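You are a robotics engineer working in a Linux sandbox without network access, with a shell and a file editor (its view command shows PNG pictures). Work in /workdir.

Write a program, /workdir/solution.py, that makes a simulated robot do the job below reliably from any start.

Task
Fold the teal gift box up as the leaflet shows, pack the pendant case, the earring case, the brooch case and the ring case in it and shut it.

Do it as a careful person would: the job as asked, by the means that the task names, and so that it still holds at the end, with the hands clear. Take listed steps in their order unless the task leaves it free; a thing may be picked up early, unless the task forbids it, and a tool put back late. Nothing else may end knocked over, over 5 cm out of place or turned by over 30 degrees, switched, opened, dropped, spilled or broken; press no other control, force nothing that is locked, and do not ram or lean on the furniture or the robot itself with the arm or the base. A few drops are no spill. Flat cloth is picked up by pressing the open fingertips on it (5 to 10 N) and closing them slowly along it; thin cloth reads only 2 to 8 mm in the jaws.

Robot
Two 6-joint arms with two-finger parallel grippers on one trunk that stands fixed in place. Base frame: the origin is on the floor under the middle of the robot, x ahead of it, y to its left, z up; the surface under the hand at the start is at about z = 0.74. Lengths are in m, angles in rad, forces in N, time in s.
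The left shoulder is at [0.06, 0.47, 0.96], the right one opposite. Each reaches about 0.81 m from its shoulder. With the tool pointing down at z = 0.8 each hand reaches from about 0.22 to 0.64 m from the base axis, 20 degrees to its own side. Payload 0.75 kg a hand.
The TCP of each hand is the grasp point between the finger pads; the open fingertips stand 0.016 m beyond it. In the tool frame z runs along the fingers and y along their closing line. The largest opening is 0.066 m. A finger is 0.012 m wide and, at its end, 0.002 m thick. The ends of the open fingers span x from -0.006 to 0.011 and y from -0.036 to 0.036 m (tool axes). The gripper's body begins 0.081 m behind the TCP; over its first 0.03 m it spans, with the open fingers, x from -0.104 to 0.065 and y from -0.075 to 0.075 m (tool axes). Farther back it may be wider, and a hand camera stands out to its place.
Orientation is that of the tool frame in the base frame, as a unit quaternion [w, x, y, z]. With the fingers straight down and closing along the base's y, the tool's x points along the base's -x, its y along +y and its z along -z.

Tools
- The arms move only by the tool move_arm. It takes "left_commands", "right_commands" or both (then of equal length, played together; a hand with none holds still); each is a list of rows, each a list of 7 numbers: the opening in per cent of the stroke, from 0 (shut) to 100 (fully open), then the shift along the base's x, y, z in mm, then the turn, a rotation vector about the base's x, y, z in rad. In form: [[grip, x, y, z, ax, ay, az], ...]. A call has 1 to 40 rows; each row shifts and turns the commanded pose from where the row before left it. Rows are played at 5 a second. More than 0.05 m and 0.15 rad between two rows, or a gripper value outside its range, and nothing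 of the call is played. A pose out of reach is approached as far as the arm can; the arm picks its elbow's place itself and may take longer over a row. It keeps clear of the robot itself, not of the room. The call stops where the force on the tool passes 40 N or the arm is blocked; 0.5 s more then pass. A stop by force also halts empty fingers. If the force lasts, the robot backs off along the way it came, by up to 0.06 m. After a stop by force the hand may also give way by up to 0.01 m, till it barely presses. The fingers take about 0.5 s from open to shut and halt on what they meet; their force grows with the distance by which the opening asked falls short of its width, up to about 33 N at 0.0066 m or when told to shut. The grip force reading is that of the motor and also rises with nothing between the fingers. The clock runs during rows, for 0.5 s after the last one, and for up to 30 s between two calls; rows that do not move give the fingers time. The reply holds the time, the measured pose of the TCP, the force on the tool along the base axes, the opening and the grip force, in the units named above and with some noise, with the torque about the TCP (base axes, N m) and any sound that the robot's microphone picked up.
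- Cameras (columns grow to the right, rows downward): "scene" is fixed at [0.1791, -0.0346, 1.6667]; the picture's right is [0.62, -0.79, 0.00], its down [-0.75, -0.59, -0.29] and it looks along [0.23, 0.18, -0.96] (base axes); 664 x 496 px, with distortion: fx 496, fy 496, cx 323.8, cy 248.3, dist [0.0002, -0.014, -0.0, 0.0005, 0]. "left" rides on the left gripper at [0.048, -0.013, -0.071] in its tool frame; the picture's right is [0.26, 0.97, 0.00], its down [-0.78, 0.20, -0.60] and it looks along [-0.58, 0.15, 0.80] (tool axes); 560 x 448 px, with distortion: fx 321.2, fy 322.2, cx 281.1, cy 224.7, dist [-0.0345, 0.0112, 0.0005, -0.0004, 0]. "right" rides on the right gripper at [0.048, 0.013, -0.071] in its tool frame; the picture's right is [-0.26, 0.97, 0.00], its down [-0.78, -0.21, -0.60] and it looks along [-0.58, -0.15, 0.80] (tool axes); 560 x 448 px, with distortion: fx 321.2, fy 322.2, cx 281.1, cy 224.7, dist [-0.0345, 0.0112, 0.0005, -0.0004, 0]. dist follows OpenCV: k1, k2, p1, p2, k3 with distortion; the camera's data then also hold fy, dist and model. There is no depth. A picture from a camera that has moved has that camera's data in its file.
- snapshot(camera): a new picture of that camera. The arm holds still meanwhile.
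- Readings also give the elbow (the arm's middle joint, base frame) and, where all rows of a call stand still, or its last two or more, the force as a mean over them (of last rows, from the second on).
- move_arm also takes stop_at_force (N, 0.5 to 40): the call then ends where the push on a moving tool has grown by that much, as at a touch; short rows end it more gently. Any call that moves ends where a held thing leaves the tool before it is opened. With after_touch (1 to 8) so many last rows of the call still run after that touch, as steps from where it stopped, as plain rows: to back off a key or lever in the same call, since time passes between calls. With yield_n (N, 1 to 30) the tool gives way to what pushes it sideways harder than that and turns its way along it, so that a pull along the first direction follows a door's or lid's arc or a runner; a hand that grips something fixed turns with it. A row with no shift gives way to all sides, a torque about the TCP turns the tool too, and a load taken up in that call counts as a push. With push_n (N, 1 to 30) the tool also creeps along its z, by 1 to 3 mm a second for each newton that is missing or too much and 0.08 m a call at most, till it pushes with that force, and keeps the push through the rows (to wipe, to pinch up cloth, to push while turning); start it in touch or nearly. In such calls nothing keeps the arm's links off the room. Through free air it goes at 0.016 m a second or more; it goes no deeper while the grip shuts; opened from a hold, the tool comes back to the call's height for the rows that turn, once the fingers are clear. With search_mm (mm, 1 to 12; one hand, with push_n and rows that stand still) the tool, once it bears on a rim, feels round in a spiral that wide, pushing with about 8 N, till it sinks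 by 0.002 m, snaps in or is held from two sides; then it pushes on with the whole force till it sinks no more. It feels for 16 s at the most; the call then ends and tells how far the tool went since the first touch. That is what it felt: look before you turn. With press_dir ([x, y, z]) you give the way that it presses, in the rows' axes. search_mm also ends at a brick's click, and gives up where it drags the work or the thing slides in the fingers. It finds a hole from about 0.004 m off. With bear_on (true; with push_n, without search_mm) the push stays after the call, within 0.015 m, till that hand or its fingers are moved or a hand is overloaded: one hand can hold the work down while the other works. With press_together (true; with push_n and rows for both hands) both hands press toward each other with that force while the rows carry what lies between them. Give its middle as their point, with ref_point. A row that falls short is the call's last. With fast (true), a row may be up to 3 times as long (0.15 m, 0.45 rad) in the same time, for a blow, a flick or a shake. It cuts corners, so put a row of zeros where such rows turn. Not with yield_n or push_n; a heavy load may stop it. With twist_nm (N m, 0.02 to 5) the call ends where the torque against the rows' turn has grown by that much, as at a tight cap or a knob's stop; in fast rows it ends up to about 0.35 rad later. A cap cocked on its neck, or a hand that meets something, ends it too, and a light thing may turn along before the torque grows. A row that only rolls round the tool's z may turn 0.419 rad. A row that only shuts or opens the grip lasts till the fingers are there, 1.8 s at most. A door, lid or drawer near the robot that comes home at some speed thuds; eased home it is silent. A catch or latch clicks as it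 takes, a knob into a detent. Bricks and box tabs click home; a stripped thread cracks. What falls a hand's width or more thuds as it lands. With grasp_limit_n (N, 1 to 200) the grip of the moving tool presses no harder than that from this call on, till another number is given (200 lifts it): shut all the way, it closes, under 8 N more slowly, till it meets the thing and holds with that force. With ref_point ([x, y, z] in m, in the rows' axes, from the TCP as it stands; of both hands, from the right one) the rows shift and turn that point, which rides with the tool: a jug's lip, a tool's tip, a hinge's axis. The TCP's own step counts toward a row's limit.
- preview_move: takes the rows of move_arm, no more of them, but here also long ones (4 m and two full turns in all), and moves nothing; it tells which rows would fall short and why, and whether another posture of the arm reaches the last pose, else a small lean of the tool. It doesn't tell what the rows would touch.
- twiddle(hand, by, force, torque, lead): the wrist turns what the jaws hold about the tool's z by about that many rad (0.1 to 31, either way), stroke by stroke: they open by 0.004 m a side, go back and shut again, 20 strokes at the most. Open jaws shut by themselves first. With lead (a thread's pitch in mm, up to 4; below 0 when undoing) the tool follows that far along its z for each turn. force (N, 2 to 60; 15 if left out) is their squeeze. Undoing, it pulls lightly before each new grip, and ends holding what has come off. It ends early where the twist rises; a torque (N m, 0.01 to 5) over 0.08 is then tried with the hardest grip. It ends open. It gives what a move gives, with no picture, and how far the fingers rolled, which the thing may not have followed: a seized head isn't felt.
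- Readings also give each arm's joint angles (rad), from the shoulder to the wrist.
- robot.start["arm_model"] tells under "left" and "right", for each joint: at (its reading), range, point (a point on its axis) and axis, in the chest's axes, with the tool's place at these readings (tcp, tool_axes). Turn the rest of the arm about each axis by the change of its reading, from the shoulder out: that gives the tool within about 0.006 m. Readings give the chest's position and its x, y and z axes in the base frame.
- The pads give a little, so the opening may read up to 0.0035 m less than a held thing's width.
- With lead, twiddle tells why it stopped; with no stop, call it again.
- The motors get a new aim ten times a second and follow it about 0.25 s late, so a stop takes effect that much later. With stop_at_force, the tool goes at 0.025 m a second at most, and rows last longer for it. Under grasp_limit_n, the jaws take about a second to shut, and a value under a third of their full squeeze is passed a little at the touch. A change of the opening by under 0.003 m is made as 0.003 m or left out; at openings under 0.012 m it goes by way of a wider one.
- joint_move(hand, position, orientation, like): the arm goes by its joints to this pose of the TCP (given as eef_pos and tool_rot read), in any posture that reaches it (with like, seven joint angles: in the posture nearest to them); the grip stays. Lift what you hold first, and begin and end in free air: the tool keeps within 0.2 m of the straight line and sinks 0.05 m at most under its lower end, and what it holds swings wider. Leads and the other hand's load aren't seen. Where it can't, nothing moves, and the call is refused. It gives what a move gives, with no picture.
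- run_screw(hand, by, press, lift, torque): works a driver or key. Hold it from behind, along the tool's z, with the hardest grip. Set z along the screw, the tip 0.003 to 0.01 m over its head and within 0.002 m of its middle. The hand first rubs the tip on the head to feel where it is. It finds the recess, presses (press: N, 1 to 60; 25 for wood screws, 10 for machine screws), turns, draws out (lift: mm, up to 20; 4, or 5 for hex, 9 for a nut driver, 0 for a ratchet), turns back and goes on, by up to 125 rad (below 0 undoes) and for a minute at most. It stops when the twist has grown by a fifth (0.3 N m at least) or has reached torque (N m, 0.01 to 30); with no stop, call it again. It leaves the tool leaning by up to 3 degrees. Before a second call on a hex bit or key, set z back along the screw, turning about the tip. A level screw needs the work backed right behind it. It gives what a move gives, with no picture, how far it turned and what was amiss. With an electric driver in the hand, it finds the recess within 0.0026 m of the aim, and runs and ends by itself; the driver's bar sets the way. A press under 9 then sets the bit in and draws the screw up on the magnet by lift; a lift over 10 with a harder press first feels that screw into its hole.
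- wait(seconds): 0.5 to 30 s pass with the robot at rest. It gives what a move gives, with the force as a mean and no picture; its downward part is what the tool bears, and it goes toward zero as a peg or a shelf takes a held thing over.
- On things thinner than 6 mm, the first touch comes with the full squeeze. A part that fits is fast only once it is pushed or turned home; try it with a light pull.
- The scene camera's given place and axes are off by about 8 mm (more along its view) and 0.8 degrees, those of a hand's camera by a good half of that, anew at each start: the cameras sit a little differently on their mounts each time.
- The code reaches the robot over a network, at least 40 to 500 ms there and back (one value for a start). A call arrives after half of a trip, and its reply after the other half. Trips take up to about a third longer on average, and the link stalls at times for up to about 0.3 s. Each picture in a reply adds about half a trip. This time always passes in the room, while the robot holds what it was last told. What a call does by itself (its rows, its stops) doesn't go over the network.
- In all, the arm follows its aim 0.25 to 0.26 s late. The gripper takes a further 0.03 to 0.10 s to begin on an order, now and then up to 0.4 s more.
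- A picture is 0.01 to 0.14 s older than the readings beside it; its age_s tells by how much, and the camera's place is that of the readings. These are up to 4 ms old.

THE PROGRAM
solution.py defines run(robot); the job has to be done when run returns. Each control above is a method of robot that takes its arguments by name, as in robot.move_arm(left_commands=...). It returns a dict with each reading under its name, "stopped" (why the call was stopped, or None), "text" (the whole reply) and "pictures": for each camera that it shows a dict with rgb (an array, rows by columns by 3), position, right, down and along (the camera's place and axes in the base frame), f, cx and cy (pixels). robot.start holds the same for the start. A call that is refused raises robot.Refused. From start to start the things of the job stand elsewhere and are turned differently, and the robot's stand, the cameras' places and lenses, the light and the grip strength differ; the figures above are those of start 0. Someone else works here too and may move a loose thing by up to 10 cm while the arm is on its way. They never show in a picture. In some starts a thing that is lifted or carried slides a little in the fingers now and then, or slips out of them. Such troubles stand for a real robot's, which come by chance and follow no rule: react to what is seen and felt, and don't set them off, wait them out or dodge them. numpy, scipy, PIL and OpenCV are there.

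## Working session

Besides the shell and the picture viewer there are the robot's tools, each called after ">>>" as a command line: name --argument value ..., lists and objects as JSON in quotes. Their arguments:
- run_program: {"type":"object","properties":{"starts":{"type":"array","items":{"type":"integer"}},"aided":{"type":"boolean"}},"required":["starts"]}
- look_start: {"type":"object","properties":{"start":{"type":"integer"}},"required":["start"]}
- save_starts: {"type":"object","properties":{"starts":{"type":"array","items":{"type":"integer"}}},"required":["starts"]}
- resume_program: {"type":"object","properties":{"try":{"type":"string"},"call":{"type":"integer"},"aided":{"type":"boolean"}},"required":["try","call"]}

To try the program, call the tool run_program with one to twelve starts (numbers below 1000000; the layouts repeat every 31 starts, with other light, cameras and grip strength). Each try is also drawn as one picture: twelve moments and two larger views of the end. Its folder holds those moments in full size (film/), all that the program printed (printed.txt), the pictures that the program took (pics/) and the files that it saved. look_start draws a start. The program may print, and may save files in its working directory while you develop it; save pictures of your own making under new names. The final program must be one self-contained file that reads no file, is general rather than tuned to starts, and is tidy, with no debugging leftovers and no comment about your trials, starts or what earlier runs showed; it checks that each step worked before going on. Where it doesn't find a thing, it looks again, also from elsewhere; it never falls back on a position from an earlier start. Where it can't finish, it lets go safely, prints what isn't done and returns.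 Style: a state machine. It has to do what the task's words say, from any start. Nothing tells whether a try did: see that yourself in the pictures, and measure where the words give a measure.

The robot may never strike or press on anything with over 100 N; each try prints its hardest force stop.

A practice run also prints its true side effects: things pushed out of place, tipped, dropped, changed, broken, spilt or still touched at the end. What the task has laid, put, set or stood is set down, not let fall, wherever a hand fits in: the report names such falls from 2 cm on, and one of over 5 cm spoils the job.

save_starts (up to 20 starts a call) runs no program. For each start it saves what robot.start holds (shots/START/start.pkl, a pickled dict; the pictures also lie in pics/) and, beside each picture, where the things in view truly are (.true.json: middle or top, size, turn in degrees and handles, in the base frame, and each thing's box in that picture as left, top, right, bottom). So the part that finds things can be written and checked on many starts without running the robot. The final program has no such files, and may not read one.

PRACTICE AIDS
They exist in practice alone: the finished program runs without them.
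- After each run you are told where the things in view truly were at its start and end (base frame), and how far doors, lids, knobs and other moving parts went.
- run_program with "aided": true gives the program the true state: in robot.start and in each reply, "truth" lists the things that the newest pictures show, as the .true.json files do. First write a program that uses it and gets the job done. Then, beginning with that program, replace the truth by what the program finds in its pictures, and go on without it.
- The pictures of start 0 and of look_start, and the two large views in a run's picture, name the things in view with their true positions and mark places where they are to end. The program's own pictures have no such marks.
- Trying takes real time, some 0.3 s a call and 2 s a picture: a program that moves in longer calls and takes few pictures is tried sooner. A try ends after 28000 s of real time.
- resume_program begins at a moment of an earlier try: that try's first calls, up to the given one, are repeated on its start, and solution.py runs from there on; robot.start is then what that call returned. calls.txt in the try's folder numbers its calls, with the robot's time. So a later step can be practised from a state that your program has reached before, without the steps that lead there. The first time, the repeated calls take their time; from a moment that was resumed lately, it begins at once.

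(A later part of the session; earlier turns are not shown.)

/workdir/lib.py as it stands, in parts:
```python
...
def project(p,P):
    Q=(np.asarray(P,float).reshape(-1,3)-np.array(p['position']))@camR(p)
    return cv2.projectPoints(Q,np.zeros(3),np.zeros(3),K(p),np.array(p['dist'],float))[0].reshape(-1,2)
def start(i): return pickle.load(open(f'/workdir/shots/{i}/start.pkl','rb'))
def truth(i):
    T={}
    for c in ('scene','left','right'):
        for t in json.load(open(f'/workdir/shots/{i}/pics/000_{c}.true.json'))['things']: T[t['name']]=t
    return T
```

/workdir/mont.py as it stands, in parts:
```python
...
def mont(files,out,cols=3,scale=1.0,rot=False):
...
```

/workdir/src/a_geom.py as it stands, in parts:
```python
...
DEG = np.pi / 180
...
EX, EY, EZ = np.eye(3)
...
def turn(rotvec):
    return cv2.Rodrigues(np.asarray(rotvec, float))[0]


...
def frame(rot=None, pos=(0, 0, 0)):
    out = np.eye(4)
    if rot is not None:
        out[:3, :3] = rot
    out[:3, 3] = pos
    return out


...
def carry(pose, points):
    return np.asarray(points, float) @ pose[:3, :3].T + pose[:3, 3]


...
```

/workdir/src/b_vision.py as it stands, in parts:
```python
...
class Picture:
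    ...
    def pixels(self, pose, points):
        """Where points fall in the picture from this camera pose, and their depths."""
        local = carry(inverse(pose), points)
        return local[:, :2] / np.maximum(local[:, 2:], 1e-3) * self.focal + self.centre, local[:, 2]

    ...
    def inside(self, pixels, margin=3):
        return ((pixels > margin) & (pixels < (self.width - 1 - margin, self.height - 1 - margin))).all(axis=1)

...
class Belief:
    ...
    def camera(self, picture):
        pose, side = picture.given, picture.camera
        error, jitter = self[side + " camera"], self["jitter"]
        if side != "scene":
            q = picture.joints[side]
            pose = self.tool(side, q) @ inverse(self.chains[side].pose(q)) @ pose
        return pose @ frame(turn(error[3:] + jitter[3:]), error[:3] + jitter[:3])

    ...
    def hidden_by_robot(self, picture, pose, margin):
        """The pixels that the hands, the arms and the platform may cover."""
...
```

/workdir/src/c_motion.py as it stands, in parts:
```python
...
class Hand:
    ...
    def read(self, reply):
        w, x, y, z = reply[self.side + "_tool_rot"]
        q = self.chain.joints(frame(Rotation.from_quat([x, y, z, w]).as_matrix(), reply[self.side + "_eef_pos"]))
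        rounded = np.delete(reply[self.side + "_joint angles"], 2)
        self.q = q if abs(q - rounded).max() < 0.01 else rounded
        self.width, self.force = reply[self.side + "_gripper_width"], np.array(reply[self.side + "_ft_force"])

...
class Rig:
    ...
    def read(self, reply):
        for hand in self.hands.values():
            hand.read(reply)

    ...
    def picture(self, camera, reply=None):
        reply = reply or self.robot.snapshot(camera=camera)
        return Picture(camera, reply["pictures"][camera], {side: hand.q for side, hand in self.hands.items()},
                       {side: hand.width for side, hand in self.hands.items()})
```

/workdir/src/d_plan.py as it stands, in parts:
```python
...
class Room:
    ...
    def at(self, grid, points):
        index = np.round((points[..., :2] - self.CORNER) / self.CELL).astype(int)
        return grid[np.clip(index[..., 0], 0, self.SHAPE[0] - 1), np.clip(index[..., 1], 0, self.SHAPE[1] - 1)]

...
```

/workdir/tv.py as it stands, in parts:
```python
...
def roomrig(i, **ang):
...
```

View /workdir/start0/pics/000_scene.png

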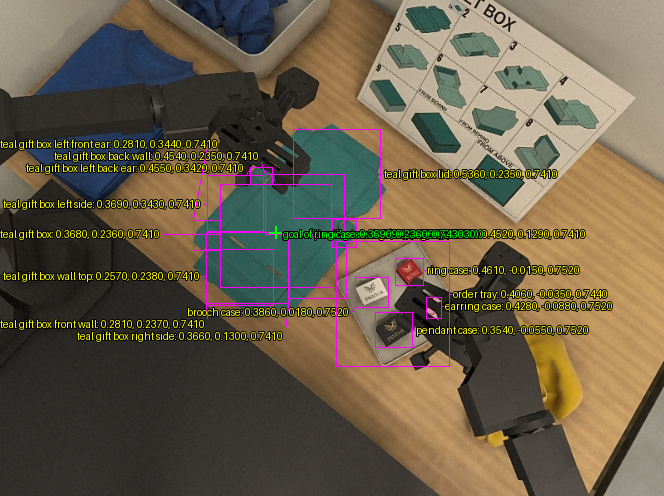

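```bash
cd /workdir; cat lib.py; cat mont.py; ls runs | tail -60 | tr '\n' ' '; cat e13.py e14.py e15.py e16.py e17.py 2>/dev/null | cut -c1-260; cat shots/14/pics/000_scene.true.json | head -c 2500
```

```text
import numpy as np, cv2, json, pickle
from scipy.spatial.transform import Rotation as Rot
def K(p): return np.array([[p['f'],0,p['cx']],[0,p.get('fy',p['f']),p['cy']],[0,0,1.]])
def camR(p): return np.array([p['right'],p['down'],p['along']],float).T
def rays(p,uv):
    n=cv2.undistortPoints(np.asarray(uv,float).reshape(-1,1,2),K(p),np.array(p['dist'],float)).reshape(-1,2)
    return np.c_[n,np.ones(len(n))]@camR(p).T
def onplane(p,uv,z):
    d=rays(p,uv); o=np.array(p['position']); return o+d*((z-o[2])/d[:,2:3])
def project(p,P):
    Q=(np.asarray(P,float).reshape(-1,3)-np.array(p['position']))@camR(p)
    return cv2.projectPoints(Q,np.zeros(3),np.zeros(3),K(p),np.array(p['dist'],float))[0].reshape(-1,2)
def start(i): return pickle.load(open(f'/workdir/shots/{i}/start.pkl','rb'))
def truth(i):
    T={}
    for c in ('scene','left','right'):
        for t in json.load(open(f'/workdir/shots/{i}/pics/000_{c}.true.json'))['things']: T[t['name']]=t
    return T
import sys,cv2,numpy as np,os
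def mont(files,out,cols=3,scale=1.0,rot=False):
    ims=[]
    for f in files:
        im=cv2.imread(f) if isinstance(f,str) else f
        if rot and isinstance(f,str) and 'scene' not in f and '/film/' not in f: im=cv2.rotate(im,cv2.ROTATE_180)
        h=int(448*scale); w=int(600*scale)
        s=min(h/im.shape[0],w/im.shape[1]); im=cv2.resize(im,None,fx=s,fy=s,interpolation=cv2.INTER_AREA if s<1 else cv2.INTER_CUBIC)
        c=np.zeros((h,w,3),np.uint8); c[:im.shape[0],:im.shape[1]]=im[:h,:w]
        if isinstance(f,str): cv2.putText(c,os.path.basename(f)[:-4],(4,16),0,0.55,(0,255,255),1)
        ims.append(c)
    while len(ims)%cols: ims.append(np.zeros_like(ims[0]))
    cv2.imwrite(out,np.vstack([np.hstack(ims[i:i+cols]) for i in range(0,len(ims),cols)]))
if __name__=='__main__':
    mont(sys.argv[4:],sys.argv[1],int(sys.argv[2]),float(sys.argv[3]))
003_start0 004_start0 005_start0 006_start0 007_start1 007_start2 007_start33 008_start1 008_start33 009_start0 010_start0 011_start0 012_start0 013_start0 014_start0 015_start0 016_start14 017_start14 018_start14 019_start14 020_start14 021_start14 022_start14 023_start14 024_start14 025_start14 026_start14 027_start14 028_start14 029_start14 030_start14 031_start14 032_start14 033_start14 034_start14 035_start14 036_start14 037_start14 038_start14 039_start14 040_start14 041_start14 042_start14 043_start14 044_start14 045_start14 046_start14 047_start14 048_start14 049_start14 050_start14 051_start14 052_start14 053_start14 LN = ('bk', 'lid', 'Lw', 'Rw', 'flap', 'LB', 'RB')
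def test(rig):
    restore(rig, '/workdir/runs/038_start14/ck_flap.pkl'); B = rig.belief; A = B.angles()
    cv2.imwrite('room.png', cv2.resize((rig.room.heights / 0.13 * 255).astype(np.uint8)[::-1, ::-1], None, fx=3, fy=3, interpolation=0))
    S = choices(back_keys, A, wing={'left wing': 0, 'right wing': 0}, along=millimetres(155, 170, best=170), lean=degrees(0, 15), share={0.3: 0.05, 0.5: 0}, pitch=degrees(0, -14, 14), flip=FLIPS)
    P = arrange(rig, S, ['left wing', 'right wing'], spots_at((0, -25, 25, -50, 50), (-10, 10)))
    s = P.side; N = 20; press(rig, OTHER[s], P.hold, N)
    reach_for(rig, s, P.stroke.keys[0]); K = P.stroke.make(B.angles())
    follow(rig, s, K[:2]); rig.grip(s, 0.0, grasp_limit_n=8); st(rig, s, 'pinch', names=LN)
    for part in (K[2:5], K[5:8], K[8:]):
        follow(rig, s, [k._replace(opening=0.0) for k in part], 0.06); st(rig, s, 'to %.0f' % (part[-1].angles['back'] / DEG), names=LN)
    follow(rig, s, [k._replace(opening=0.0) for k in K[::-1] if k.angles['back'] > 45 * DEG], 0.08); rig.grip(s, 0.026, grasp_limit_n=200); st(rig, s, 'back', names=LN)
    rig.move(s, rig.aim(s) @ frame(None, (0, 0, -0.05))); st(rig, s, 'off', names=LN); shot(rig, 'scene', 'raised'); sync(rig); look(rig, s)
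    unpress(rig, OTHER[s]); park(rig, 'left', 'right'); look(rig, 'scene'); sync(rig)
    checkpoint(rig, 'back')
    A = B.angles()
    S = choices(lid_keys, A, u=millimetres(0, -30, 30), lean=degrees(25, 35, best=30), pitch=degrees(0, -15, 15, -30, 30, cost=0.006), flip=FLIPS)
    P = plan(rig, S, ['lid', 'flap'], may_turn=True); say(P and (P.side, P.stroke.make.args, P.way)); haul(rig, P.way); s = P.side
    K = P.stroke.make(B.angles()); rig.travel(s, B.box() @ K[0].pose, 0.0, height=0.2)
    checkpoint(rig, 'before')
    for i in range(1, len(K), 2):
        follow(rig, s, K[i:i + 2], 0.05); st(rig, s, 'to %.0f %.0f' % (K[i:i + 2][-1].angles['back'] / DEG, K[i:i + 2][-1].angles['lid'] / DEG), names=LN)
    rig.move(s, Key(rig.aim(s), 0.0, -10 * EZ)); st(rig, s, 'press', names=LN); checkpoint(rig, 'shut')
    rig.move(s, rig.aim(s), shifted(rig.aim(s), 0.01 * EZ), speed=0.02); st(rig, s, 'up', names=LN)
    rig.move(s, shifted(rig.aim(s), 0.1 * EZ)); st(rig, s, 'up', names=LN)
LN = ('bk', 'lid', 'Lw', 'Rw', 'flap', 'LB', 'RB', 'fr', 'top')
def part_keys(n, *a): return lid_keys(*a)[:n]
def test(rig):
    restore(rig, '/workdir/runs/039_start14/ck_back.pkl'); B = rig.belief; A = B.angles()
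    S = choices(partial(part_keys, 11), A, u=millimetres(0), lean=degrees(25, 35, best=30), pitch=degrees(0, -15, 15, -30, 30, cost=0.006), flip=FLIPS)
    P = arrange(rig, S, ['lid', 'flap'], [(0.0, np.array([x, -62.5, 44]) * MM) for x in (0, -30, 30)]); s = P.side; o = OTHER[s]
    press(rig, o, P.hold, 22); st(rig, o, 'hold', names=LN)
    K = lid_keys(*P.stroke.make.args[1:], B.angles()); rig.travel(s, B.box() @ K[0].pose, 0.0, height=0.2)
    for i, j in ((1, 4), (4, 6), (6, 8), (8, 9), (9, 11), (11, 12), (12, 13), (13, 14), (14, 15), (15, 16), (16, 17), (17, 18)):
        follow(rig, s, K[i:j], 0.05); st(rig, s, 'to %.0f %.0f' % (K[j - 1].angles['back'] / DEG, K[j - 1].angles['lid'] / DEG), names=LN)
        if j == 11:
            rig.move(o, rig.aim(o), shifted(rig.aim(o), bv(rig, 0, -0.005, 0.015)), shifted(rig.aim(o), bv(rig, 0, -0.05, 0.04))); st(rig, s, 'left', names=LN); park(rig, o); checkpoint(rig, 'half', [tuple(k) for k in K])
    rig.move(s, Key(rig.aim(s), 0.0, -10 * EZ)); st(rig, s, 'press', names=LN); checkpoint(rig, 'shut'); shot(rig, 'scene', 'pressed')
    rig.move(s, rig.aim(s), shifted(rig.aim(s), 0.01 * EZ), speed=0.02); st(rig, s, 'up', names=LN)
    rig.move(s, shifted(rig.aim(s), 0.04 * EZ)); st(rig, s, 'up', names=LN)
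LN = ('bk', 'lid', 'Lw', 'Rw', 'flap', 'LB', 'RB', 'fr', 'top')
TOP = lambda xs: [(0.0, np.array([x, -62.5, 44]) * MM) for x in xs]
def part_keys(n, *a): return lid_keys(*a)[:n]
def test(rig):
    restore(rig, '/workdir/runs/038_start14/ck_flap.pkl'); B = rig.belief; A = B.angles()
    S = choices(back_keys, A, wing={'left wing': 0, 'right wing': 0}, along=millimetres(155, 170, best=170), lean=degrees(0, 15), share={0.3: 0.05, 0.5: 0}, flip=FLIPS)
    P = arrange(rig, S, ['left wing', 'right wing'], TOP((0, -60, 60)))
    s = P.side; N = 22; press(rig, OTHER[s], P.hold, N)
    reach_for(rig, s, P.stroke.keys[0]); K = P.stroke.make(B.angles())
    follow(rig, s, K[:2]); rig.grip(s, 0.0, grasp_limit_n=8); st(rig, s, 'pinch', names=LN)
    for part in (K[2:5], K[5:8], K[8:]):
        follow(rig, s, [k._replace(opening=0.0) for k in part], 0.06); st(rig, s, 'to %.0f' % (part[-1].angles['back'] / DEG), names=LN)
    follow(rig, s, [k._replace(opening=0.0) for k in K[::-1] if k.angles['back'] > 35 * DEG], 0.08); rig.grip(s, 0.026, grasp_limit_n=200); st(rig, s, 'back', names=LN)
    rig.move(s, rig.aim(s) @ frame(None, (0, 0, -0.04))); st(rig, s, 'off', names=LN); sync(rig); look(rig, s)
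    unpress(rig, OTHER[s]); park(rig, 'left', 'right'); look(rig, 'scene'); sync(rig)
    checkpoint(rig, 'back'); A = B.angles()
    if os.getcwd() == '/tmp/dry': B.guess('back', 36 * DEG, 0.01); A = B.angles()
    S = choices(partial(part_keys, 11), A, u=millimetres(0), lean=degrees(25, 35, best=30), pitch=degrees(0, -15, 15, -30, 30, cost=0.006), flip=FLIPS)
    P = arrange(rig, S, ['lid', 'flap'], TOP((0, -30, 30))); s = P.side; o = OTHER[s]
    press(rig, o, P.hold, 22)
    K = lid_keys(*P.stroke.make.args[1:], B.angles()); rig.travel(s, B.box() @ K[0].pose, 0.0, height=0.2)
    for i, j in ((1, 11), (11, 12), (12, 13), (13, 14), (14, 15)):
        follow(rig, s, K[i:j], 0.05); st(rig, s, 'to %.0f %.0f' % (K[j - 1].angles['back'] / DEG, K[j - 1].angles['lid'] / DEG), names=LN)
        if j == 11:
            checkpoint(rig, 'held', [tuple(k) for k in K])
            rig.move(o, rig.aim(o), shifted(rig.aim(o), bv(rig, 0, -0.005, 0.015)), shifted(rig.aim(o), bv(rig, 0, -0.05, 0.04))); st(rig, s, 'left', names=LN)
        checkpoint(rig, 'k%d' % j, [tuple(k) for k in K])
    shot(rig, o, 'flap')
LN = ('bk', 'lid', 'Lw', 'Rw', 'flap', 'LB', 'RB', 'fr', 'top')
def holds_on(spots, stages):
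    return [Stroke(partial(pressing, spot, lean * DEG, -SQUARE, spin * DEG), stages[0], cost) for (cost, spot), lean, spin in product(spots, (40,), (0, 180))]
def test(rig):
    restore(rig, '/workdir/runs/042_start14/ck_back.pkl'); B = rig.belief; A = B.angles()
    if os.getcwd() == '/tmp/dry': B.guess('back', 36 * DEG, 0.01); A = B.angles()
    S = choices(lid_keys, A, overlap=millimetres(45), u=millimetres(0, -30, 30), lean=degrees(20, 30, best=25), pitch=degrees(0, -15, 15, -30, 30, cost=0.006), flip=FLIPS)
    P = arrange(rig, S, ['lid', 'flap'], [(0.0, np.array([x, -63, 44]) * MM) for x in (0, -30, 30)]); s = P.side; o = OTHER[s]; say(P.hold.make.args)
    p = B.box() @ P.hold.poses[0]; make_way(rig, o, p); rig.travel(o, shifted(p, 0.03 * EZ), 0.0); look(rig, o)
    press(rig, o, P.hold, 22); st(rig, o, 'hold', names=LN); shot(rig, o, 'hold')
    K = P.stroke.make(B.angles()); rig.travel(s, B.box() @ K[0].pose, 0.0, height=0.17)
    for i, j in ((1, 11), (11, 12), (12, 13), (13, 14), (14, 15), (15, 16), (16, 17)):
        follow(rig, s, K[i:j], 0.05); st(rig, s, 'to %.0f %.0f' % (K[j - 1].angles['back'] / DEG, K[j - 1].angles['lid'] / DEG), names=LN)
        checkpoint(rig, 'k%d' % j, [tuple(k) for k in K])
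    shot(rig, o, 'flap')
    rig.move(s, Key(rig.aim(s), 0.0, -10 * EZ)); st(rig, s, 'press', names=LN); st(rig, o, 'hold', names=LN)
    rig.move(o, rig.aim(o), shifted(rig.aim(o), bv(rig, 0, -0.015, 0.015)), shifted(rig.aim(o), bv(rig, 0, -0.05, 0.04))); st(rig, s, 'left', names=LN)
    follow(rig, s, [K[-1]._replace(push=-15 * EZ)]); st(rig, s, 'press', names=LN); checkpoint(rig, 'shut'); shot(rig, o, 'shut')
    rig.move(s, rig.aim(s), shifted(rig.aim(s), 0.005 * EZ), speed=0.02); st(rig, s, 'up', names=LN)
    rig.move(s, shifted(rig.aim(s), 0.03 * EZ)); st(rig, s, 'up', names=LN)
LN = ('bk', 'lid', 'Lw', 'Rw', 'flap', 'LB', 'RB', 'fr', 'top')
def holds_on(spots, stages):
    return [Stroke(partial(pressing, spot, lean * DEG, -SQUARE, spin * DEG), stages[0], cost) for (cost, spot), lean, spin in product(spots, (40,), (0, 180))]
def test(rig):
    restore(rig, '/workdir/runs/042_start14/ck_back.pkl'); B = rig.belief; A = B.angles()
    if os.getcwd() == '/tmp/dry': B.guess('back', 36 * DEG, 0.01); A = B.angles()
    up = np.r_[np.linspace((A['back'], A['lid']), (90 * DEG, 10 * DEG), 6), np.linspace((90 * DEG, 20 * DEG), (90 * DEG, 50 * DEG), 4)]
    S = choices(partial(lid_keys, np.r_[up, [(SQUARE, SQUARE)]]), A, u=millimetres(0, -30, 30), lean=degrees(20, 30, best=25), pitch=degrees(0, -15, 15, -30, 30, cost=0.006), flip=FLIPS)
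    P = arrange(rig, S, ['lid', 'flap'], [(0.0, np.array([x, -63, 44]) * MM) for x in (0, -30, 30)]); s = P.side; o = OTHER[s]; say(P.hold.make.args)
    def lk(*st): return lid_keys(np.array(st) * DEG, *P.stroke.make.args[1:], B.angles())
    H = P.hold.poses[0]
    rear = carry(H, np.r_[finger_hull(1, 0)[:4], finger_hull(-1, 0)[:4]]); rear = rear[rear[:, 1].argmax()]
    def tk(y, z): return Key(shifted(H, (0, y * MM - rear[1], z * MM - rear[2])), 0.0)
    press(rig, o, P.hold, 22); st(rig, o, 'hold', names=LN)
    K = coming_to(lk(*up / DEG), 12 * MM * EY); rig.travel(s, B.box() @ K[0].pose, 0.0, height=0.17)
    follow(rig, s, K[1:], 0.05); st(rig, s, 'to 50', names=LN)
    rig.move(o, rig.aim(o)); follow(rig, o, [tk(-62, 58), tk(-82, 60)]); st(rig, s, 'left', names=LN)
    follow(rig, s, lk((90, 60), (90, 70)), 0.04); st(rig, s, 'to 70', names=LN); checkpoint(rig, 'k70'); shot(rig, o, 'k70')
    for y in (-64, -58, -52):
        follow(rig, o, [tk(y, 60)], 0.03); st(rig, o, 'tuck', at=carry(inverse(H), rear), names=LN)
    for l, y, z in ((74, -52, 54), (77, -53, 52.5), (80, -55, 52.5)):
        rig.play({s: rig.track(s, on_box(rig, lk((90, l))), 0.03), o: rig.track(o, on_box(rig, [tk(y, z)]), 0.03)}); st(rig, s, 'to %d' % l, names=LN); st(rig, o, 'tuck', at=carry(inverse(H), rear), names=LN)
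    shot(rig, o, 'flap')
    follow(rig, o, [tk(-70, 58), tk(-110, 85)]); st(rig, s, 'left', names=LN)
    follow(rig, s, lk((90, 85)), 0.03); st(rig, s, '85', names=LN)
    follow(rig, s, lk((90, 90)), 0.03); st(rig, s, '90', names=LN)
    follow(rig, s, [lk((90, 90))[0]._replace(push=-15 * EZ)]); st(rig, s, 'press', names=LN); checkpoint(rig, 'shut'); shot(rig, o, 'shut')
    rig.move(s, rig.aim(s), shifted(rig.aim(s), 0.005 * EZ), speed=0.02); st(rig, s, 'up', names=LN)
    rig.move(s, shifted(rig.aim(s), 0.03 * EZ)); st(rig, s, 'up', names=LN)
{"time_s": 0.0, "things": [{"name": "teal gift box", "centre": [0.374, 0.113, 0.741], "size": [0.173, 0.133, 0.003], "yaw": -55.0, "tilt": 0, "foot_top_z": [0.74, 0.743], "box": [198, 311, 325, 356]}, {"name": "pendant case", "centre": [0.412, -0.235, 0.752], "size": [0.054, 0.04, 0.017], "yaw": 6.0, "tilt": 0, "foot_top_z": [0.744, 0.761], "box": [489, 373, 536, 417]}, {"name": "teal gift box inside", "top": [0.376, 0.114, 0.743], "size": [0.146, 0.096], "yaw": -55.0}, {"name": "earring case", "centre": [0.494, -0.232, 0.752], "size": [0.046, 0.036, 0.017], "yaw": -4.0, "tilt": 0, "foot_top_z": [0.744, 0.761], "box": [512, 347, 554, 382]}, {"name": "brooch case", "centre": [0.409, -0.155, 0.752], "size": [0.05, 0.036, 0.017], "yaw": -1.0, "tilt": 0, "foot_top_z": [0.744, 0.761], "box": [425, 355, 470, 393]}, {"name": "ring case", "centre": [0.491, -0.152, 0.752], "size": [0.036, 0.036, 0.017], "yaw": 10.0, "tilt": 0, "foot_top_z": [0.744, 0.761], "box": [456, 332, 489, 361]}, {"name": "order tray", "centre": [0.451, -0.193, 0.744], "size": [0.18, 0.18, 0.009], "yaw": 2.0, "tilt": 0, "foot_top_z": [0.74, 0.749], "box": [395, 327, 581, 439]}, {"name": "polishing cloth", "centre": [0.458, -0.447, 0.756], "corners": [[0.584, -0.447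, 0.746], [0.495, -0.322, 0.741], [0.345, -0.414, 0.755], [0.368, -0.5, 0.744]], "top_z": 0.798, "own_corners": [[0.374, -0.413, 0.741], [0.354, -0.495, 0.742], [0.524, -0.445, 0.741], [0.495, -0.322, 0.741]], "lies_open": 0.32, "box": [607, 363, 666, 478]}, {"name": "teal gift box front wall", "centre": [0.303, 0.063, 0.741], "moves": "turns", "axis": [-0.57, 0.82, 0.0], "pivot": [0.32, 0.075, 0.741], "now": -0.0, "shut_open": [90.0, 0.0], "box": [222, 355, 325, 373]}, {"name": "teal gift box wall top", "centre": [0.284, 0.05, 0.741], "moves": "turns", "axis": [-0.57, 0.82, 0.0], "pivot": [0.287, 0.052, 0.741], "now": -0.0, "shut_open": [90.0, 0.0], "box": [260, 371, 321, 374]}, {"name": "teal gift box inner wall", "centre": [0.265, 0.037, 0.741], "handles": [[0.256, 0.03, 0.741]], "moves": "turns", "axis": [-0.57, 0.82, 0.0], "pivot": [0.281, 0.048, 0.741], "now": 0.0, "shut_open": [90.0, 0.0], "box": [268, 374, 321, 393]}, {"name": "teal gift box left front ear", "centre": [0.241, 0.15, 0.741], "handles": [[0.23, 0.132, 0.741]], "moves": "turns", "axis": [-0.57, 0.82, 0.0], "pivot": [0.261, 0.165, 0.741], "now": -0.0, "shut_open": [90.0, 0.0]}, {"name": "teal gift box left side", "centre": [0.313, 0.2, 0.741], "moves": "turns", "
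```

```bash
cd /workdir; grep -l "grasp_limit_n=F\|(9, 7" e*.py; cat e10.py e11.py e12.py | cut -c1-250; sed -n 1,200p runs/038_start14/log.txt | head -12 | cut -c1-200; for r in 035 036 037; do echo $r; cut -c1-170 runs/${r}_start14/log.txt | tail -14; done
```

```text
e11.py
ex.py
def test(rig):
    restore(rig, '/workdir/runs/033_start14/ck_rolled.pkl'); sync(rig)
    rig.move('right', shifted(rig.aim('right'), 0.05 * EZ)); sync(rig)
    roll(rig); checkpoint(rig, 'rolled')
def test(rig):
    restore(rig, '/workdir/runs/031_start14/ck_rolled.pkl'); rig.robot.n = 235; s = 'right'; B = rig.belief
    rig.read(rig.robot.start)
    for h in SIDES: rig.hands[h].opening = 0.0
    rig.anchor(s); S = lambda t: st(rig, s, t, names=RN)
    for f in (9, 7, 5, 3, 1):
        rig.grip(s, 0.0, grasp_limit_n=f); rig.robot.wait(seconds=1); S('limit %d' % f); say([rig.robot.truth['teal gift box ' + k]['now'] for k in ('front wall', 'wall top', 'inner wall')], rig.robot.last['left_ft_force'])
    shot(rig, s, 'a')
    rig.grip(s, 0.0115); S('11.5'); shot(rig, s, 'b')
    for f in (7, 12, 20, 200):
        rig.grip(s, 0.0, grasp_limit_n=f); S('limit %d' % f)
    shot(rig, s, 'c')
def test(rig):
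    restore(rig, '/workdir/runs/031_start14/ck_rolled.pkl'); rig.robot.n = 253; s = 'right'; B = rig.belief
    if os.getcwd() == '/tmp/dry':
        c = [c for c in pickle.load(open('/workdir/runs/037_start14/calls.pkl', 'rb')) if c[0] == 253][0][3]; rig.read(c); rig.robot.note(c)
        for h in SIDES: rig.hands[h].goal = rig.hands[h].q
    else: rig.read(rig.robot.start)
    for h in SIDES: rig.hands[h].opening = 0.0; rig.anchor(h)
    rig.grip(s, 0.03); rig.move(s, shifted(rig.aim(s), 0.07 * EZ)); st(rig, s, 'up'); unpress(rig, 'left'); st(rig, s, 'off')
    for k, v in {'front': 89, 'top': 80, 'inner': 99, 'left side': 88, 'right side': 88, 'left front ear': 89, 'right front ear': 89}.items(): B.guess(k, v * DEG, 0.02)
    B.loosen('place', [4 * MM, 4 * MM, 0.02]); look(rig, s); look(rig, 'left'); checkpoint(rig, 'latched')
    for c, spots in (('left wing', spots_at((10, 50), (150, 180, 210))), ('right wing', spots_at((-10, -50), (150, 180, 210))), ('flap', spots_at((0, -30, 30), (120, 140)))):
        lift1(rig, c, us=(0, -15, 15)); sync(rig)
        sweep(rig, (c,), spots, end=170 * DEG, us=(0, -15, 15), N=12); checkpoint(rig, c.replace(' ', '_'))
    park(rig, 'left', 'right'); look(rig, 'scene')
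257 up r tip [ -0.2 -68.   77.8] miss [ 0.2 -1.  -3.4] F [-1.7 -1.9 -2.9] w 29.7 g 0.0 | box 401 63 741 y-26 t0 Ls 88 Rs 88 LF 90 RF 80? LB 81 RB 81 fr 89 top 81 in 98
258 off r tip [ -0.  -67.6  78.8] miss [ 0.3 -0.7 -2.4] F [ 0.5  1.3 -2.3] w 29.7 g 0.1 | box 401 63 741 y-27 t0 Ls 88 Rs 88 LF 90 RF 80? LB 81 RB 81 fr 89 top 81 in 98
259  look r 36/51 box 398 60 y-27.0 Ls 88~1 Rs 88~1 LF 89~1 RF 89~1 LB 81~3 RB 81~3 fr 90~1 top 81~1 in 100~1 | box 401 63 741 y-27 t0 Ls 88 Rs 88 LF 90 RF 80? LB 81 RB 81 fr 89 top 81 in 98
260  look l 85/86 box 399 60 y-27.0 Ls 89~1 Rs 88~1 LF 89~1 RF 89~1 LB 81~2 RB 82~1 fr 89~1 top 81~1 in 100~1 | box 401 63 741 y-27 t0 Ls 88 Rs 88 LF 90? RF 80? LB 81 RB 81 fr 89 top 81 in 98
== checkpoint latched call 260
plan 0.1s ('left', [0.0, 0.0, 1.0], None, 0, [])
263  look l 36/40 box 400 60 y-27.1 Ls 89~1 Rs 89~1 LF 89~1 RF 89~1 LB 82~2 RB 82~1 fr 88~1 top 81~1 in 100~1 | box 401 63 741 y-27 t0 Ls 88 Rs 88 LF 90? RF 80? LB 81 RB 81 fr 89? top 81? in 98
265 shut l tip [-87.5 179.8   2.5] miss [0.4 0.8 0.4] F [-6.7 -0.1 19.3] w 48.2 g 9.7 | box 401 62 742 y-27 t0 Ls 88 Rs 88 LF 90? RF 80? LB 81 RB 81 fr 89? top 81? in 98
266 up l tip [-84.  179.7  14.5] miss [-1.4  0.8 -0.1] F [-9.6  0.5 17.7] w 41.7 g 7.6 | box 401 62 742 y-27 t0 Ls 88 Rs 88 LF 90? RF 80? LB 81 RB 81 fr 89? top 81? in 98 Lw 47
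268  look l 31/34 box 405 57 y-27.4 Ls 89~1 Rs 89~1 LF 89~1 RF 89~1 LB 83~2 RB 82~1 fr 88~1 top 81~1 in 100~1 Lw 20~2 | box 407 59 742 y-27 t0 Ls 88 Rs 88 LF 90? RF 80? LB 81 RB 81 fr 89? top 81? in 9
plan 2.6s ('left', [-0.015, 0.559, 0.0, 1.0], array([ 52.6, 147.3,  18.7]), 9, array([300.4,  71.7, -97.4]))
270  look l 67/72 box 406 56 y-27.2 Ls 88~0 Rs 88~3 LF 90~3 RF 80~3 LB 84~2 RB 81~3 fr 89~3 top 81~3 in 98~3 lid -2~1 Lw 19~1 | box 407 59 742 y-27 t0 Ls 88 Rs 88 LF 90? RF 80? LB 81 RB 81 fr 89 top 8
035
plan 0.1368071179667701 [ 40. 180. 180.] [-75.  -62.5  46.5] 0.006840355898338504
229 over l tip [-72.2 -61.3  58.1] miss [-1.   1.2  0.4] F [-0.2  1.3 -3.5] w 0.0 g 25.2 | box 402 63 742 y-27 t0 Ls 87 Rs 87 LF 82? RF 90 fr 91 top 59 in 120
230 press 0 l tip [-71.5 -63.5  51.5] miss [-0.4 -1.   1.8] F [-3.2  2.9  2.1] w 0.0 g 25.6 | box 402 63 742 y-27 t0 Ls 87 Rs 87 LF 82? RF 90 fr 91 top 59 in 120
231 press 8 l tip [-72.1 -63.8  48.6] miss [-0.9 -1.3 -0.3] F [-3.2  5.2  6.9] w 0.0 g 25.5 | box 402 63 742 y-27 t0 Ls 87 Rs 87 LF 82? RF 90 fr 91 top 59 in 120
232 press 14 l tip [-71.8 -64.   48.3] miss [-0.7 -1.5 -0. ] F [-3.6  5.2 11.6] w 0.0 g 25.4 | box 402 63 742 y-27 t0 Ls 87 Rs 87 LF 82? RF 90 fr 91 top 60 in 120
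233 press 20 l tip [-71.7 -64.2  48.1] miss [-0.6 -1.7  0.4] F [-3.7  3.  17.3] w 0.0 g 26.1 | box 402 63 742 y-27 t1 Ls 87 Rs 87 LF 82? RF 90 fr 91 top 60 in 119
234 press 26 l tip [-71.4 -64.3  48.1] miss [-0.2 -1.8  1. ] F [-0.9  2.7 22.4] w 0.0 g 25.1 | box 402 62 742 y-27 t0 Ls 88 Rs 88 LF 82? RF 90 fr 91 top 61 in 119
235 press 32 l tip [-71.4 -64.2  48. ] miss [-0.2 -1.7  1.5] F [-0.   4.2 24.6] w 0.0 g 25.5 | box 402 62 742 y-27 t0 Ls 88 Rs 88 LF 82? RF 90 fr 91 top 61 in 118
236 open l tip [-71.4 -64.1  47.6] miss [-0.3 -1.6  1.1] F [ 2.1  2.7 20.5] w 0.0 g 24.8 | box 402 62 742 y-27 t0 Ls 88 Rs 88 LF 82? RF 90 fr 90 top 66 in 94
237 up l tip [-71.8 -63.8  47.1] miss [-0.7 -1.3  0.6] F [ 1.2  2.3 20.9] w 0.0 g 25.5 | box 402 60 742 y-28 t0 Ls 88 Rs 88 LF 82? RF 90 fr 90 top 72 in 70
238 off l tip [-82.2 -63.4  62.6] miss [ 1.8 -0.9  0.7] F [ 3.4 -2.3 -3.2] w 0.0 g 24.7 | box 406 69 741 y-31 t0 Ls 82 Rs 78 LF 82? RF 80 fr 53 top 39 in 69
239 end l tip [-82.2 -63.4  62.6] miss [ 1.8 -0.9  0.7] F [ 3.4 -2.3 -3.2] w 0.0 g 24.7 | box 406 69 741 y-31 t0 Ls 82 Rs 78 LF 82? RF 80 fr 53 top 39 in 69
036
plan (-0.225, 35, 85, 0.19)
227 a r tip [ -1.3 -65.8  12.7] miss [-0.2 -0.   2.2] F [-0.1 -1.3  0.4] w 8.1 g 32.6 | box 402 64 743 y-27 t0 Ls 87 Rs 87 LF 82? RF 90 fr 91 top 59 in 120
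230 b r tip [ -1.  -65.3   9.8] miss [0.1 0.4 2.3] F [-1.  -4.8 23.6] w 8.4 g 14.9 | box 402 64 742 y-27 t0 Ls 87 Rs 87 LF 82? RF 90 fr 91 top 60 in 119
234 c r tip [ -0.5 -67.3  10. ] miss [ 0.5 -2.   0.2] F [-0.3 -4.2 -2.7] w 12.3 g 3.7 | box 401 61 742 y-27 t0 Ls 87 Rs 87 LF 82? RF 90 fr 90 top 53 in 120
237 d r tip [ -0.4 -66.4  11.5] miss [ 0.6 -1.1  1.7] F [1.2 1.4 0.6] w 18.5 g 2.5 | box 400 59 742 y-27 t0 Ls 87 Rs 87 LF 82? RF 90 fr 89 top 50 in 114
240 e r tip [ -0.7 -66.3  12.3] miss [ 0.3 -1.1  2.5] F [-0.4 -3.9 -0.5] w 27.2 g 5.2 | box 399 56 745 y-27 t3 Ls 87 Rs 87 LF 82? RF 89 fr 88 top 42 in 106
243 f r tip [  0.1 -65.9  12.9] miss [ 1.  -0.6  3.2] F [ 0.8  3.5 -1.4] w 8.1 g 32.8 | box 403 63 748 y-27 t2 Ls 87 Rs 87 LF 82? RF 90 fr 91 top 57 in 122
037
240 limit 7 r tip [ -0.7 -67.1  10.1] miss [-0.  -0.4 -0.9] F [ 1.4  6.8 -0.5] w 8.7 g 7.3 | box 402 62 742 y-27 t0 Ls 88 Rs 88 LF 82? RF 90 fr 90 top 66 in 114
[90.2, 66.3, 113.6] [1.7, 3.0, 21.6]
242 limit 5 r tip [ -0.8 -67.1   9.9] miss [-0.1 -0.5 -1.1] F [ 0.2  6.8 -1.1] w 8.7 g 7.3 | box 402 62 742 y-27 t0 Ls 88 Rs 88 LF 82? RF 90 fr 90 top 68 in 112
[90.1, 68.2, 111.8] [1.1, 2.9, 23.1]
   ! 244 wait  ['heard: click, click']
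244 limit 3 r tip [ -1.1 -68.3  11.2] miss [-0.4 -1.6  0.3] F [ -1.6 -10.5  -2.7] w 9.2 g 5.0 | box 402 61 744 y-27 t1 Ls 88 Rs 88 LF 82? RF 90 fr 90 top 80 in 100
[89.6, 80.2, 100.3] [1.0, 3.7, 24.3]
246 limit 1 r tip [ -1.2 -68.1  11.5] miss [-0.5 -1.4  0.6] F [-0.2 -0.7 -2.3] w 9.2 g 2.9 | box 402 62 743 y-27 t1 Ls 88 Rs 88 LF 82? RF 90 fr 90 top 80 in 100
[89.6, 80.3, 100.3] [0.8, 3.3, 24.6]
248 11.5 r tip [ -0.9 -67.2  11.6] miss [-0.2 -0.5  0.7] F [0.9 6.  0.2] w 12.3 g 0.1 | box 401 62 742 y-27 t0 Ls 88 Rs 88 LF 82? RF 90 fr 90 top 80 in 98
250 limit 7 r tip [ -0.9 -66.8  11.3] miss [-0.2 -0.2  0.4] F [0.7 1.1 0.4] w 8.7 g 19.4 | box 401 63 742 y-27 t0 Ls 88 Rs 88 LF 82? RF 90 fr 90 top 82 in 99
251 limit 12 r tip [ -0.9 -66.8  11.3] miss [-0.2 -0.2  0.4] F [-0.4  0.5 -0.8] w 8.7 g 18.7 | box 401 63 742 y-27 t0 Ls 88 Rs 88 LF 82? RF 90 fr 90 top 82 in 99
252 limit 20 r tip [ -0.9 -66.8  11.2] miss [-0.2 -0.2  0.3] F [ 0.2  0.8 -0. ] w 8.7 g 19.3 | box 401 63 742 y-27 t0 Ls 88 Rs 88 LF 82? RF 90 fr 90 top 82 in 99
253 limit 200 r tip [ -0.9 -66.8  11.2] miss [-0.2 -0.2  0.3] F [0.  0.4 0.8] w 8.7 g 19.0 | box 401 63 742 y-27 t0 Ls 88 Rs 88 LF 82? RF 90 fr 90 top 82 in 99
```

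```bash
cd /workdir; cat > t15.py <<'E'
import lib, numpy as np, cv2
ims=[]
for i in range(0,31):
    S=lib.start(i); T=lib.truth(i); p=S['pictures']['right']
    cs=[v['centre'] for k,v in T.items() if k.endswith('case')]
    c=np.mean(cs,0); uv=lib.project(p,[c])[0]
    if 70<uv[0]<490 and 60<uv[1]<330:
        ims.append((i,p['rgb'][...,::-1]))
print([i for i,_ in ims])
from mont import mont
mont([np.ascontiguousarray(m) for _,m in ims[:9]],'v/m.png',3,0.7)
E
python3 t15.py
```

```text
[0, 1, 2, 3, 4, 5, 6, 8, 10, 11, 12, 13, 14, 15, 17, 18, 19, 21, 22, 23, 25, 26, 27, 28, 29, 30]
```

View /workdir/v/m.png

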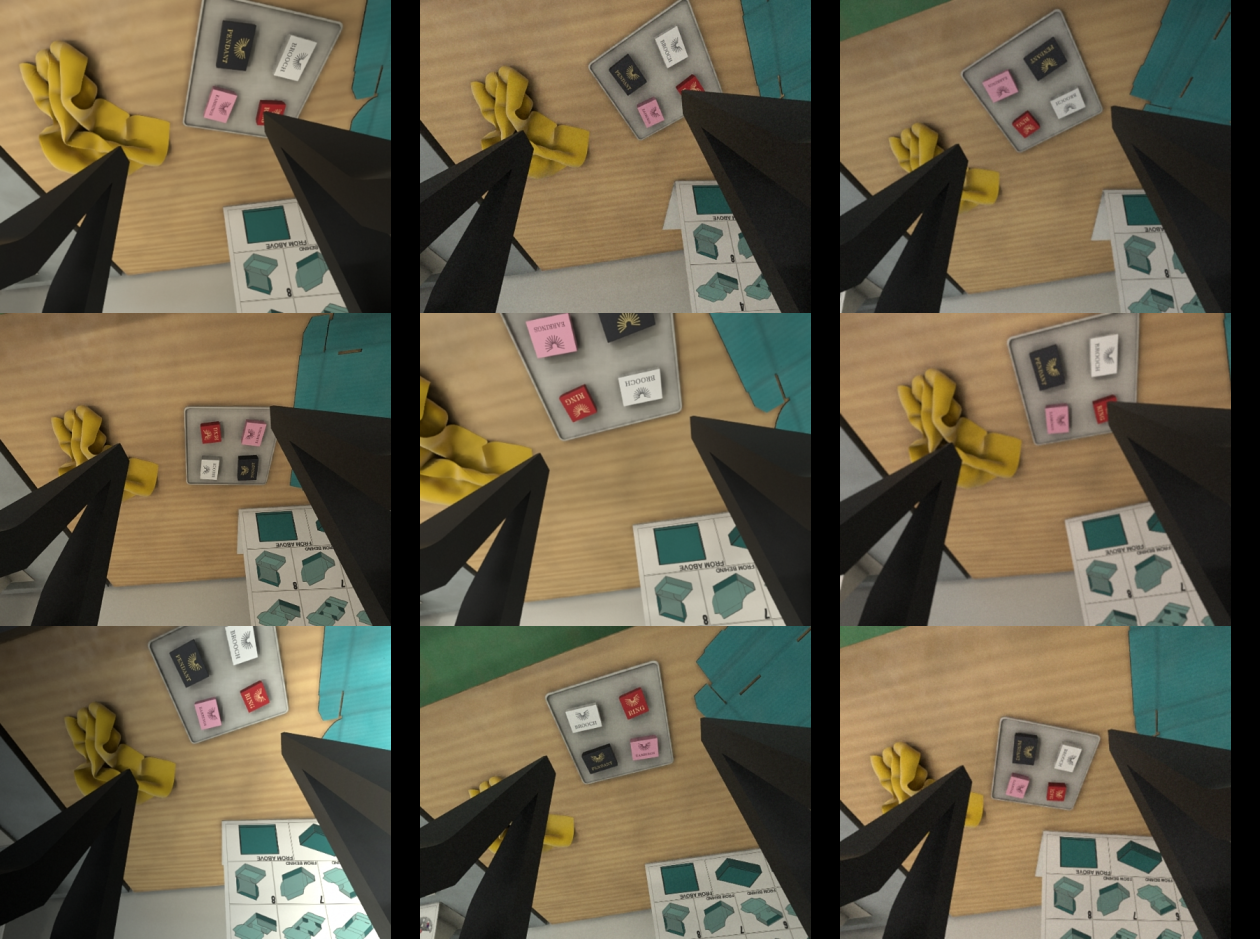

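```bash
cd /workdir; cat > t16.py <<'E'
exec(open('tv.py').read())
import lib
rows={}
for i in range(31):
    rig=roomrig(i); T=lib.truth(i); B=rig.belief
    for cam in ('scene','right'):
        p=rig.picture(cam,rig.robot.start); pose=B.camera(p); hid=B.hidden_by_robot(p,pose,6)
        med=np.median(p.rgb.max(2)[~hid])
        for k,v in T.items():
            if k.endswith('case') or k=='order tray':
                F=frame(turn(v['yaw']*DEG*EZ),v['centre']); h=np.array(v['size'])/2*(0.6 if k!='order tray' else 0.03)
                pts=carry(F,[(a*h[0],b*h[1],0.008 if k!='order tray' else 0) for a in np.linspace(-1,1,7) for b in np.linspace(-1,1,7)])
                px,_=p.pixels(pose,pts)
                if p.inside(px).all() and not p.at(hid,px).any():
                    c=np.median(p.at(p.rgb,px),0)+4
                    rows.setdefault((k,cam),[]).append((np.log(c[0]/c[1]),np.log(c[2]/c[1]),c.max()/med,c.max()))
for k,v in sorted(rows.items()):
    v=np.array(v); print(k,len(v),np.percentile(v,[0,10,50,90,100],axis=0).T.round(2).tolist())
E
python3 t16.py
```

```text
('brooch case', 'right') 26 [[-0.03, -0.0, 0.03, 0.05, 0.07], [-0.15, -0.11, -0.07, -0.04, -0.03], [0.8, 0.87, 1.2, 1.34, 1.37], [111.97, 137.53, 172.08, 198.79, 203.19]]
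('brooch case', 'scene') 29 [[-0.07, -0.04, 0.01, 0.05, 0.12], [-0.12, -0.1, -0.05, -0.02, 0.02], [1.09, 1.15, 1.3, 1.41, 1.63], [132.54, 151.5, 178.68, 196.97, 225.6]]
('earring case', 'right') 24 [[0.04, 0.22, 0.32, 0.38, 0.4], [-0.1, -0.04, 0.07, 0.1, 0.12], [0.74, 0.93, 1.18, 1.3, 1.32], [108.83, 124.51, 175.37, 192.09, 238.63]]
('earring case', 'scene') 29 [[0.2, 0.27, 0.34, 0.4, 0.4], [-0.1, 0.03, 0.08, 0.13, 0.17], [0.99, 1.16, 1.28, 1.38, 1.43], [118.96, 155.68, 172.77, 206.24, 227.48]]
('order tray', 'right') 24 [[-0.01, 0.01, 0.04, 0.07, 0.12], [-0.15, -0.12, -0.09, -0.07, -0.06], [0.77, 0.86, 1.0, 1.05, 1.13], [103.58, 120.8, 146.35, 162.81, 167.7]]
('order tray', 'scene') 23 [[-0.06, -0.01, 0.02, 0.07, 0.15], [-0.14, -0.12, -0.09, -0.05, -0.01], [0.85, 0.95, 1.07, 1.12, 1.15], [107.88, 121.52, 136.24, 167.96, 182.97]]
('pendant case', 'right') 23 [[-0.02, -0.01, 0.04, 0.09, 0.1], [-0.28, -0.21, -0.08, -0.0, 0.02], [0.29, 0.3, 0.36, 0.51, 0.87], [40.28, 41.09, 55.45, 75.12, 128.58]]
('pendant case', 'scene') 29 [[-0.05, -0.02, 0.02, 0.09, 0.2], [-0.29, -0.26, -0.09, -0.04, -0.02], [0.25, 0.28, 0.36, 0.48, 0.74], [30.63, 37.97, 47.29, 64.41, 106.81]]
('ring case', 'right') 25 [[0.08, 0.34, 0.73, 0.96, 1.07], [-0.22, -0.18, -0.14, -0.05, -0.02], [0.72, 0.78, 0.91, 1.02, 1.17], [108.19, 111.15, 131.36, 161.3, 184.66]]
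('ring case', 'scene') 27 [[0.5, 0.67, 0.76, 1.12, 1.29], [-0.26, -0.21, -0.15, -0.06, -0.03], [0.56, 0.93, 1.0, 1.08, 1.16], [90.07, 114.44, 136.4, 158.74, 170.07]]
```

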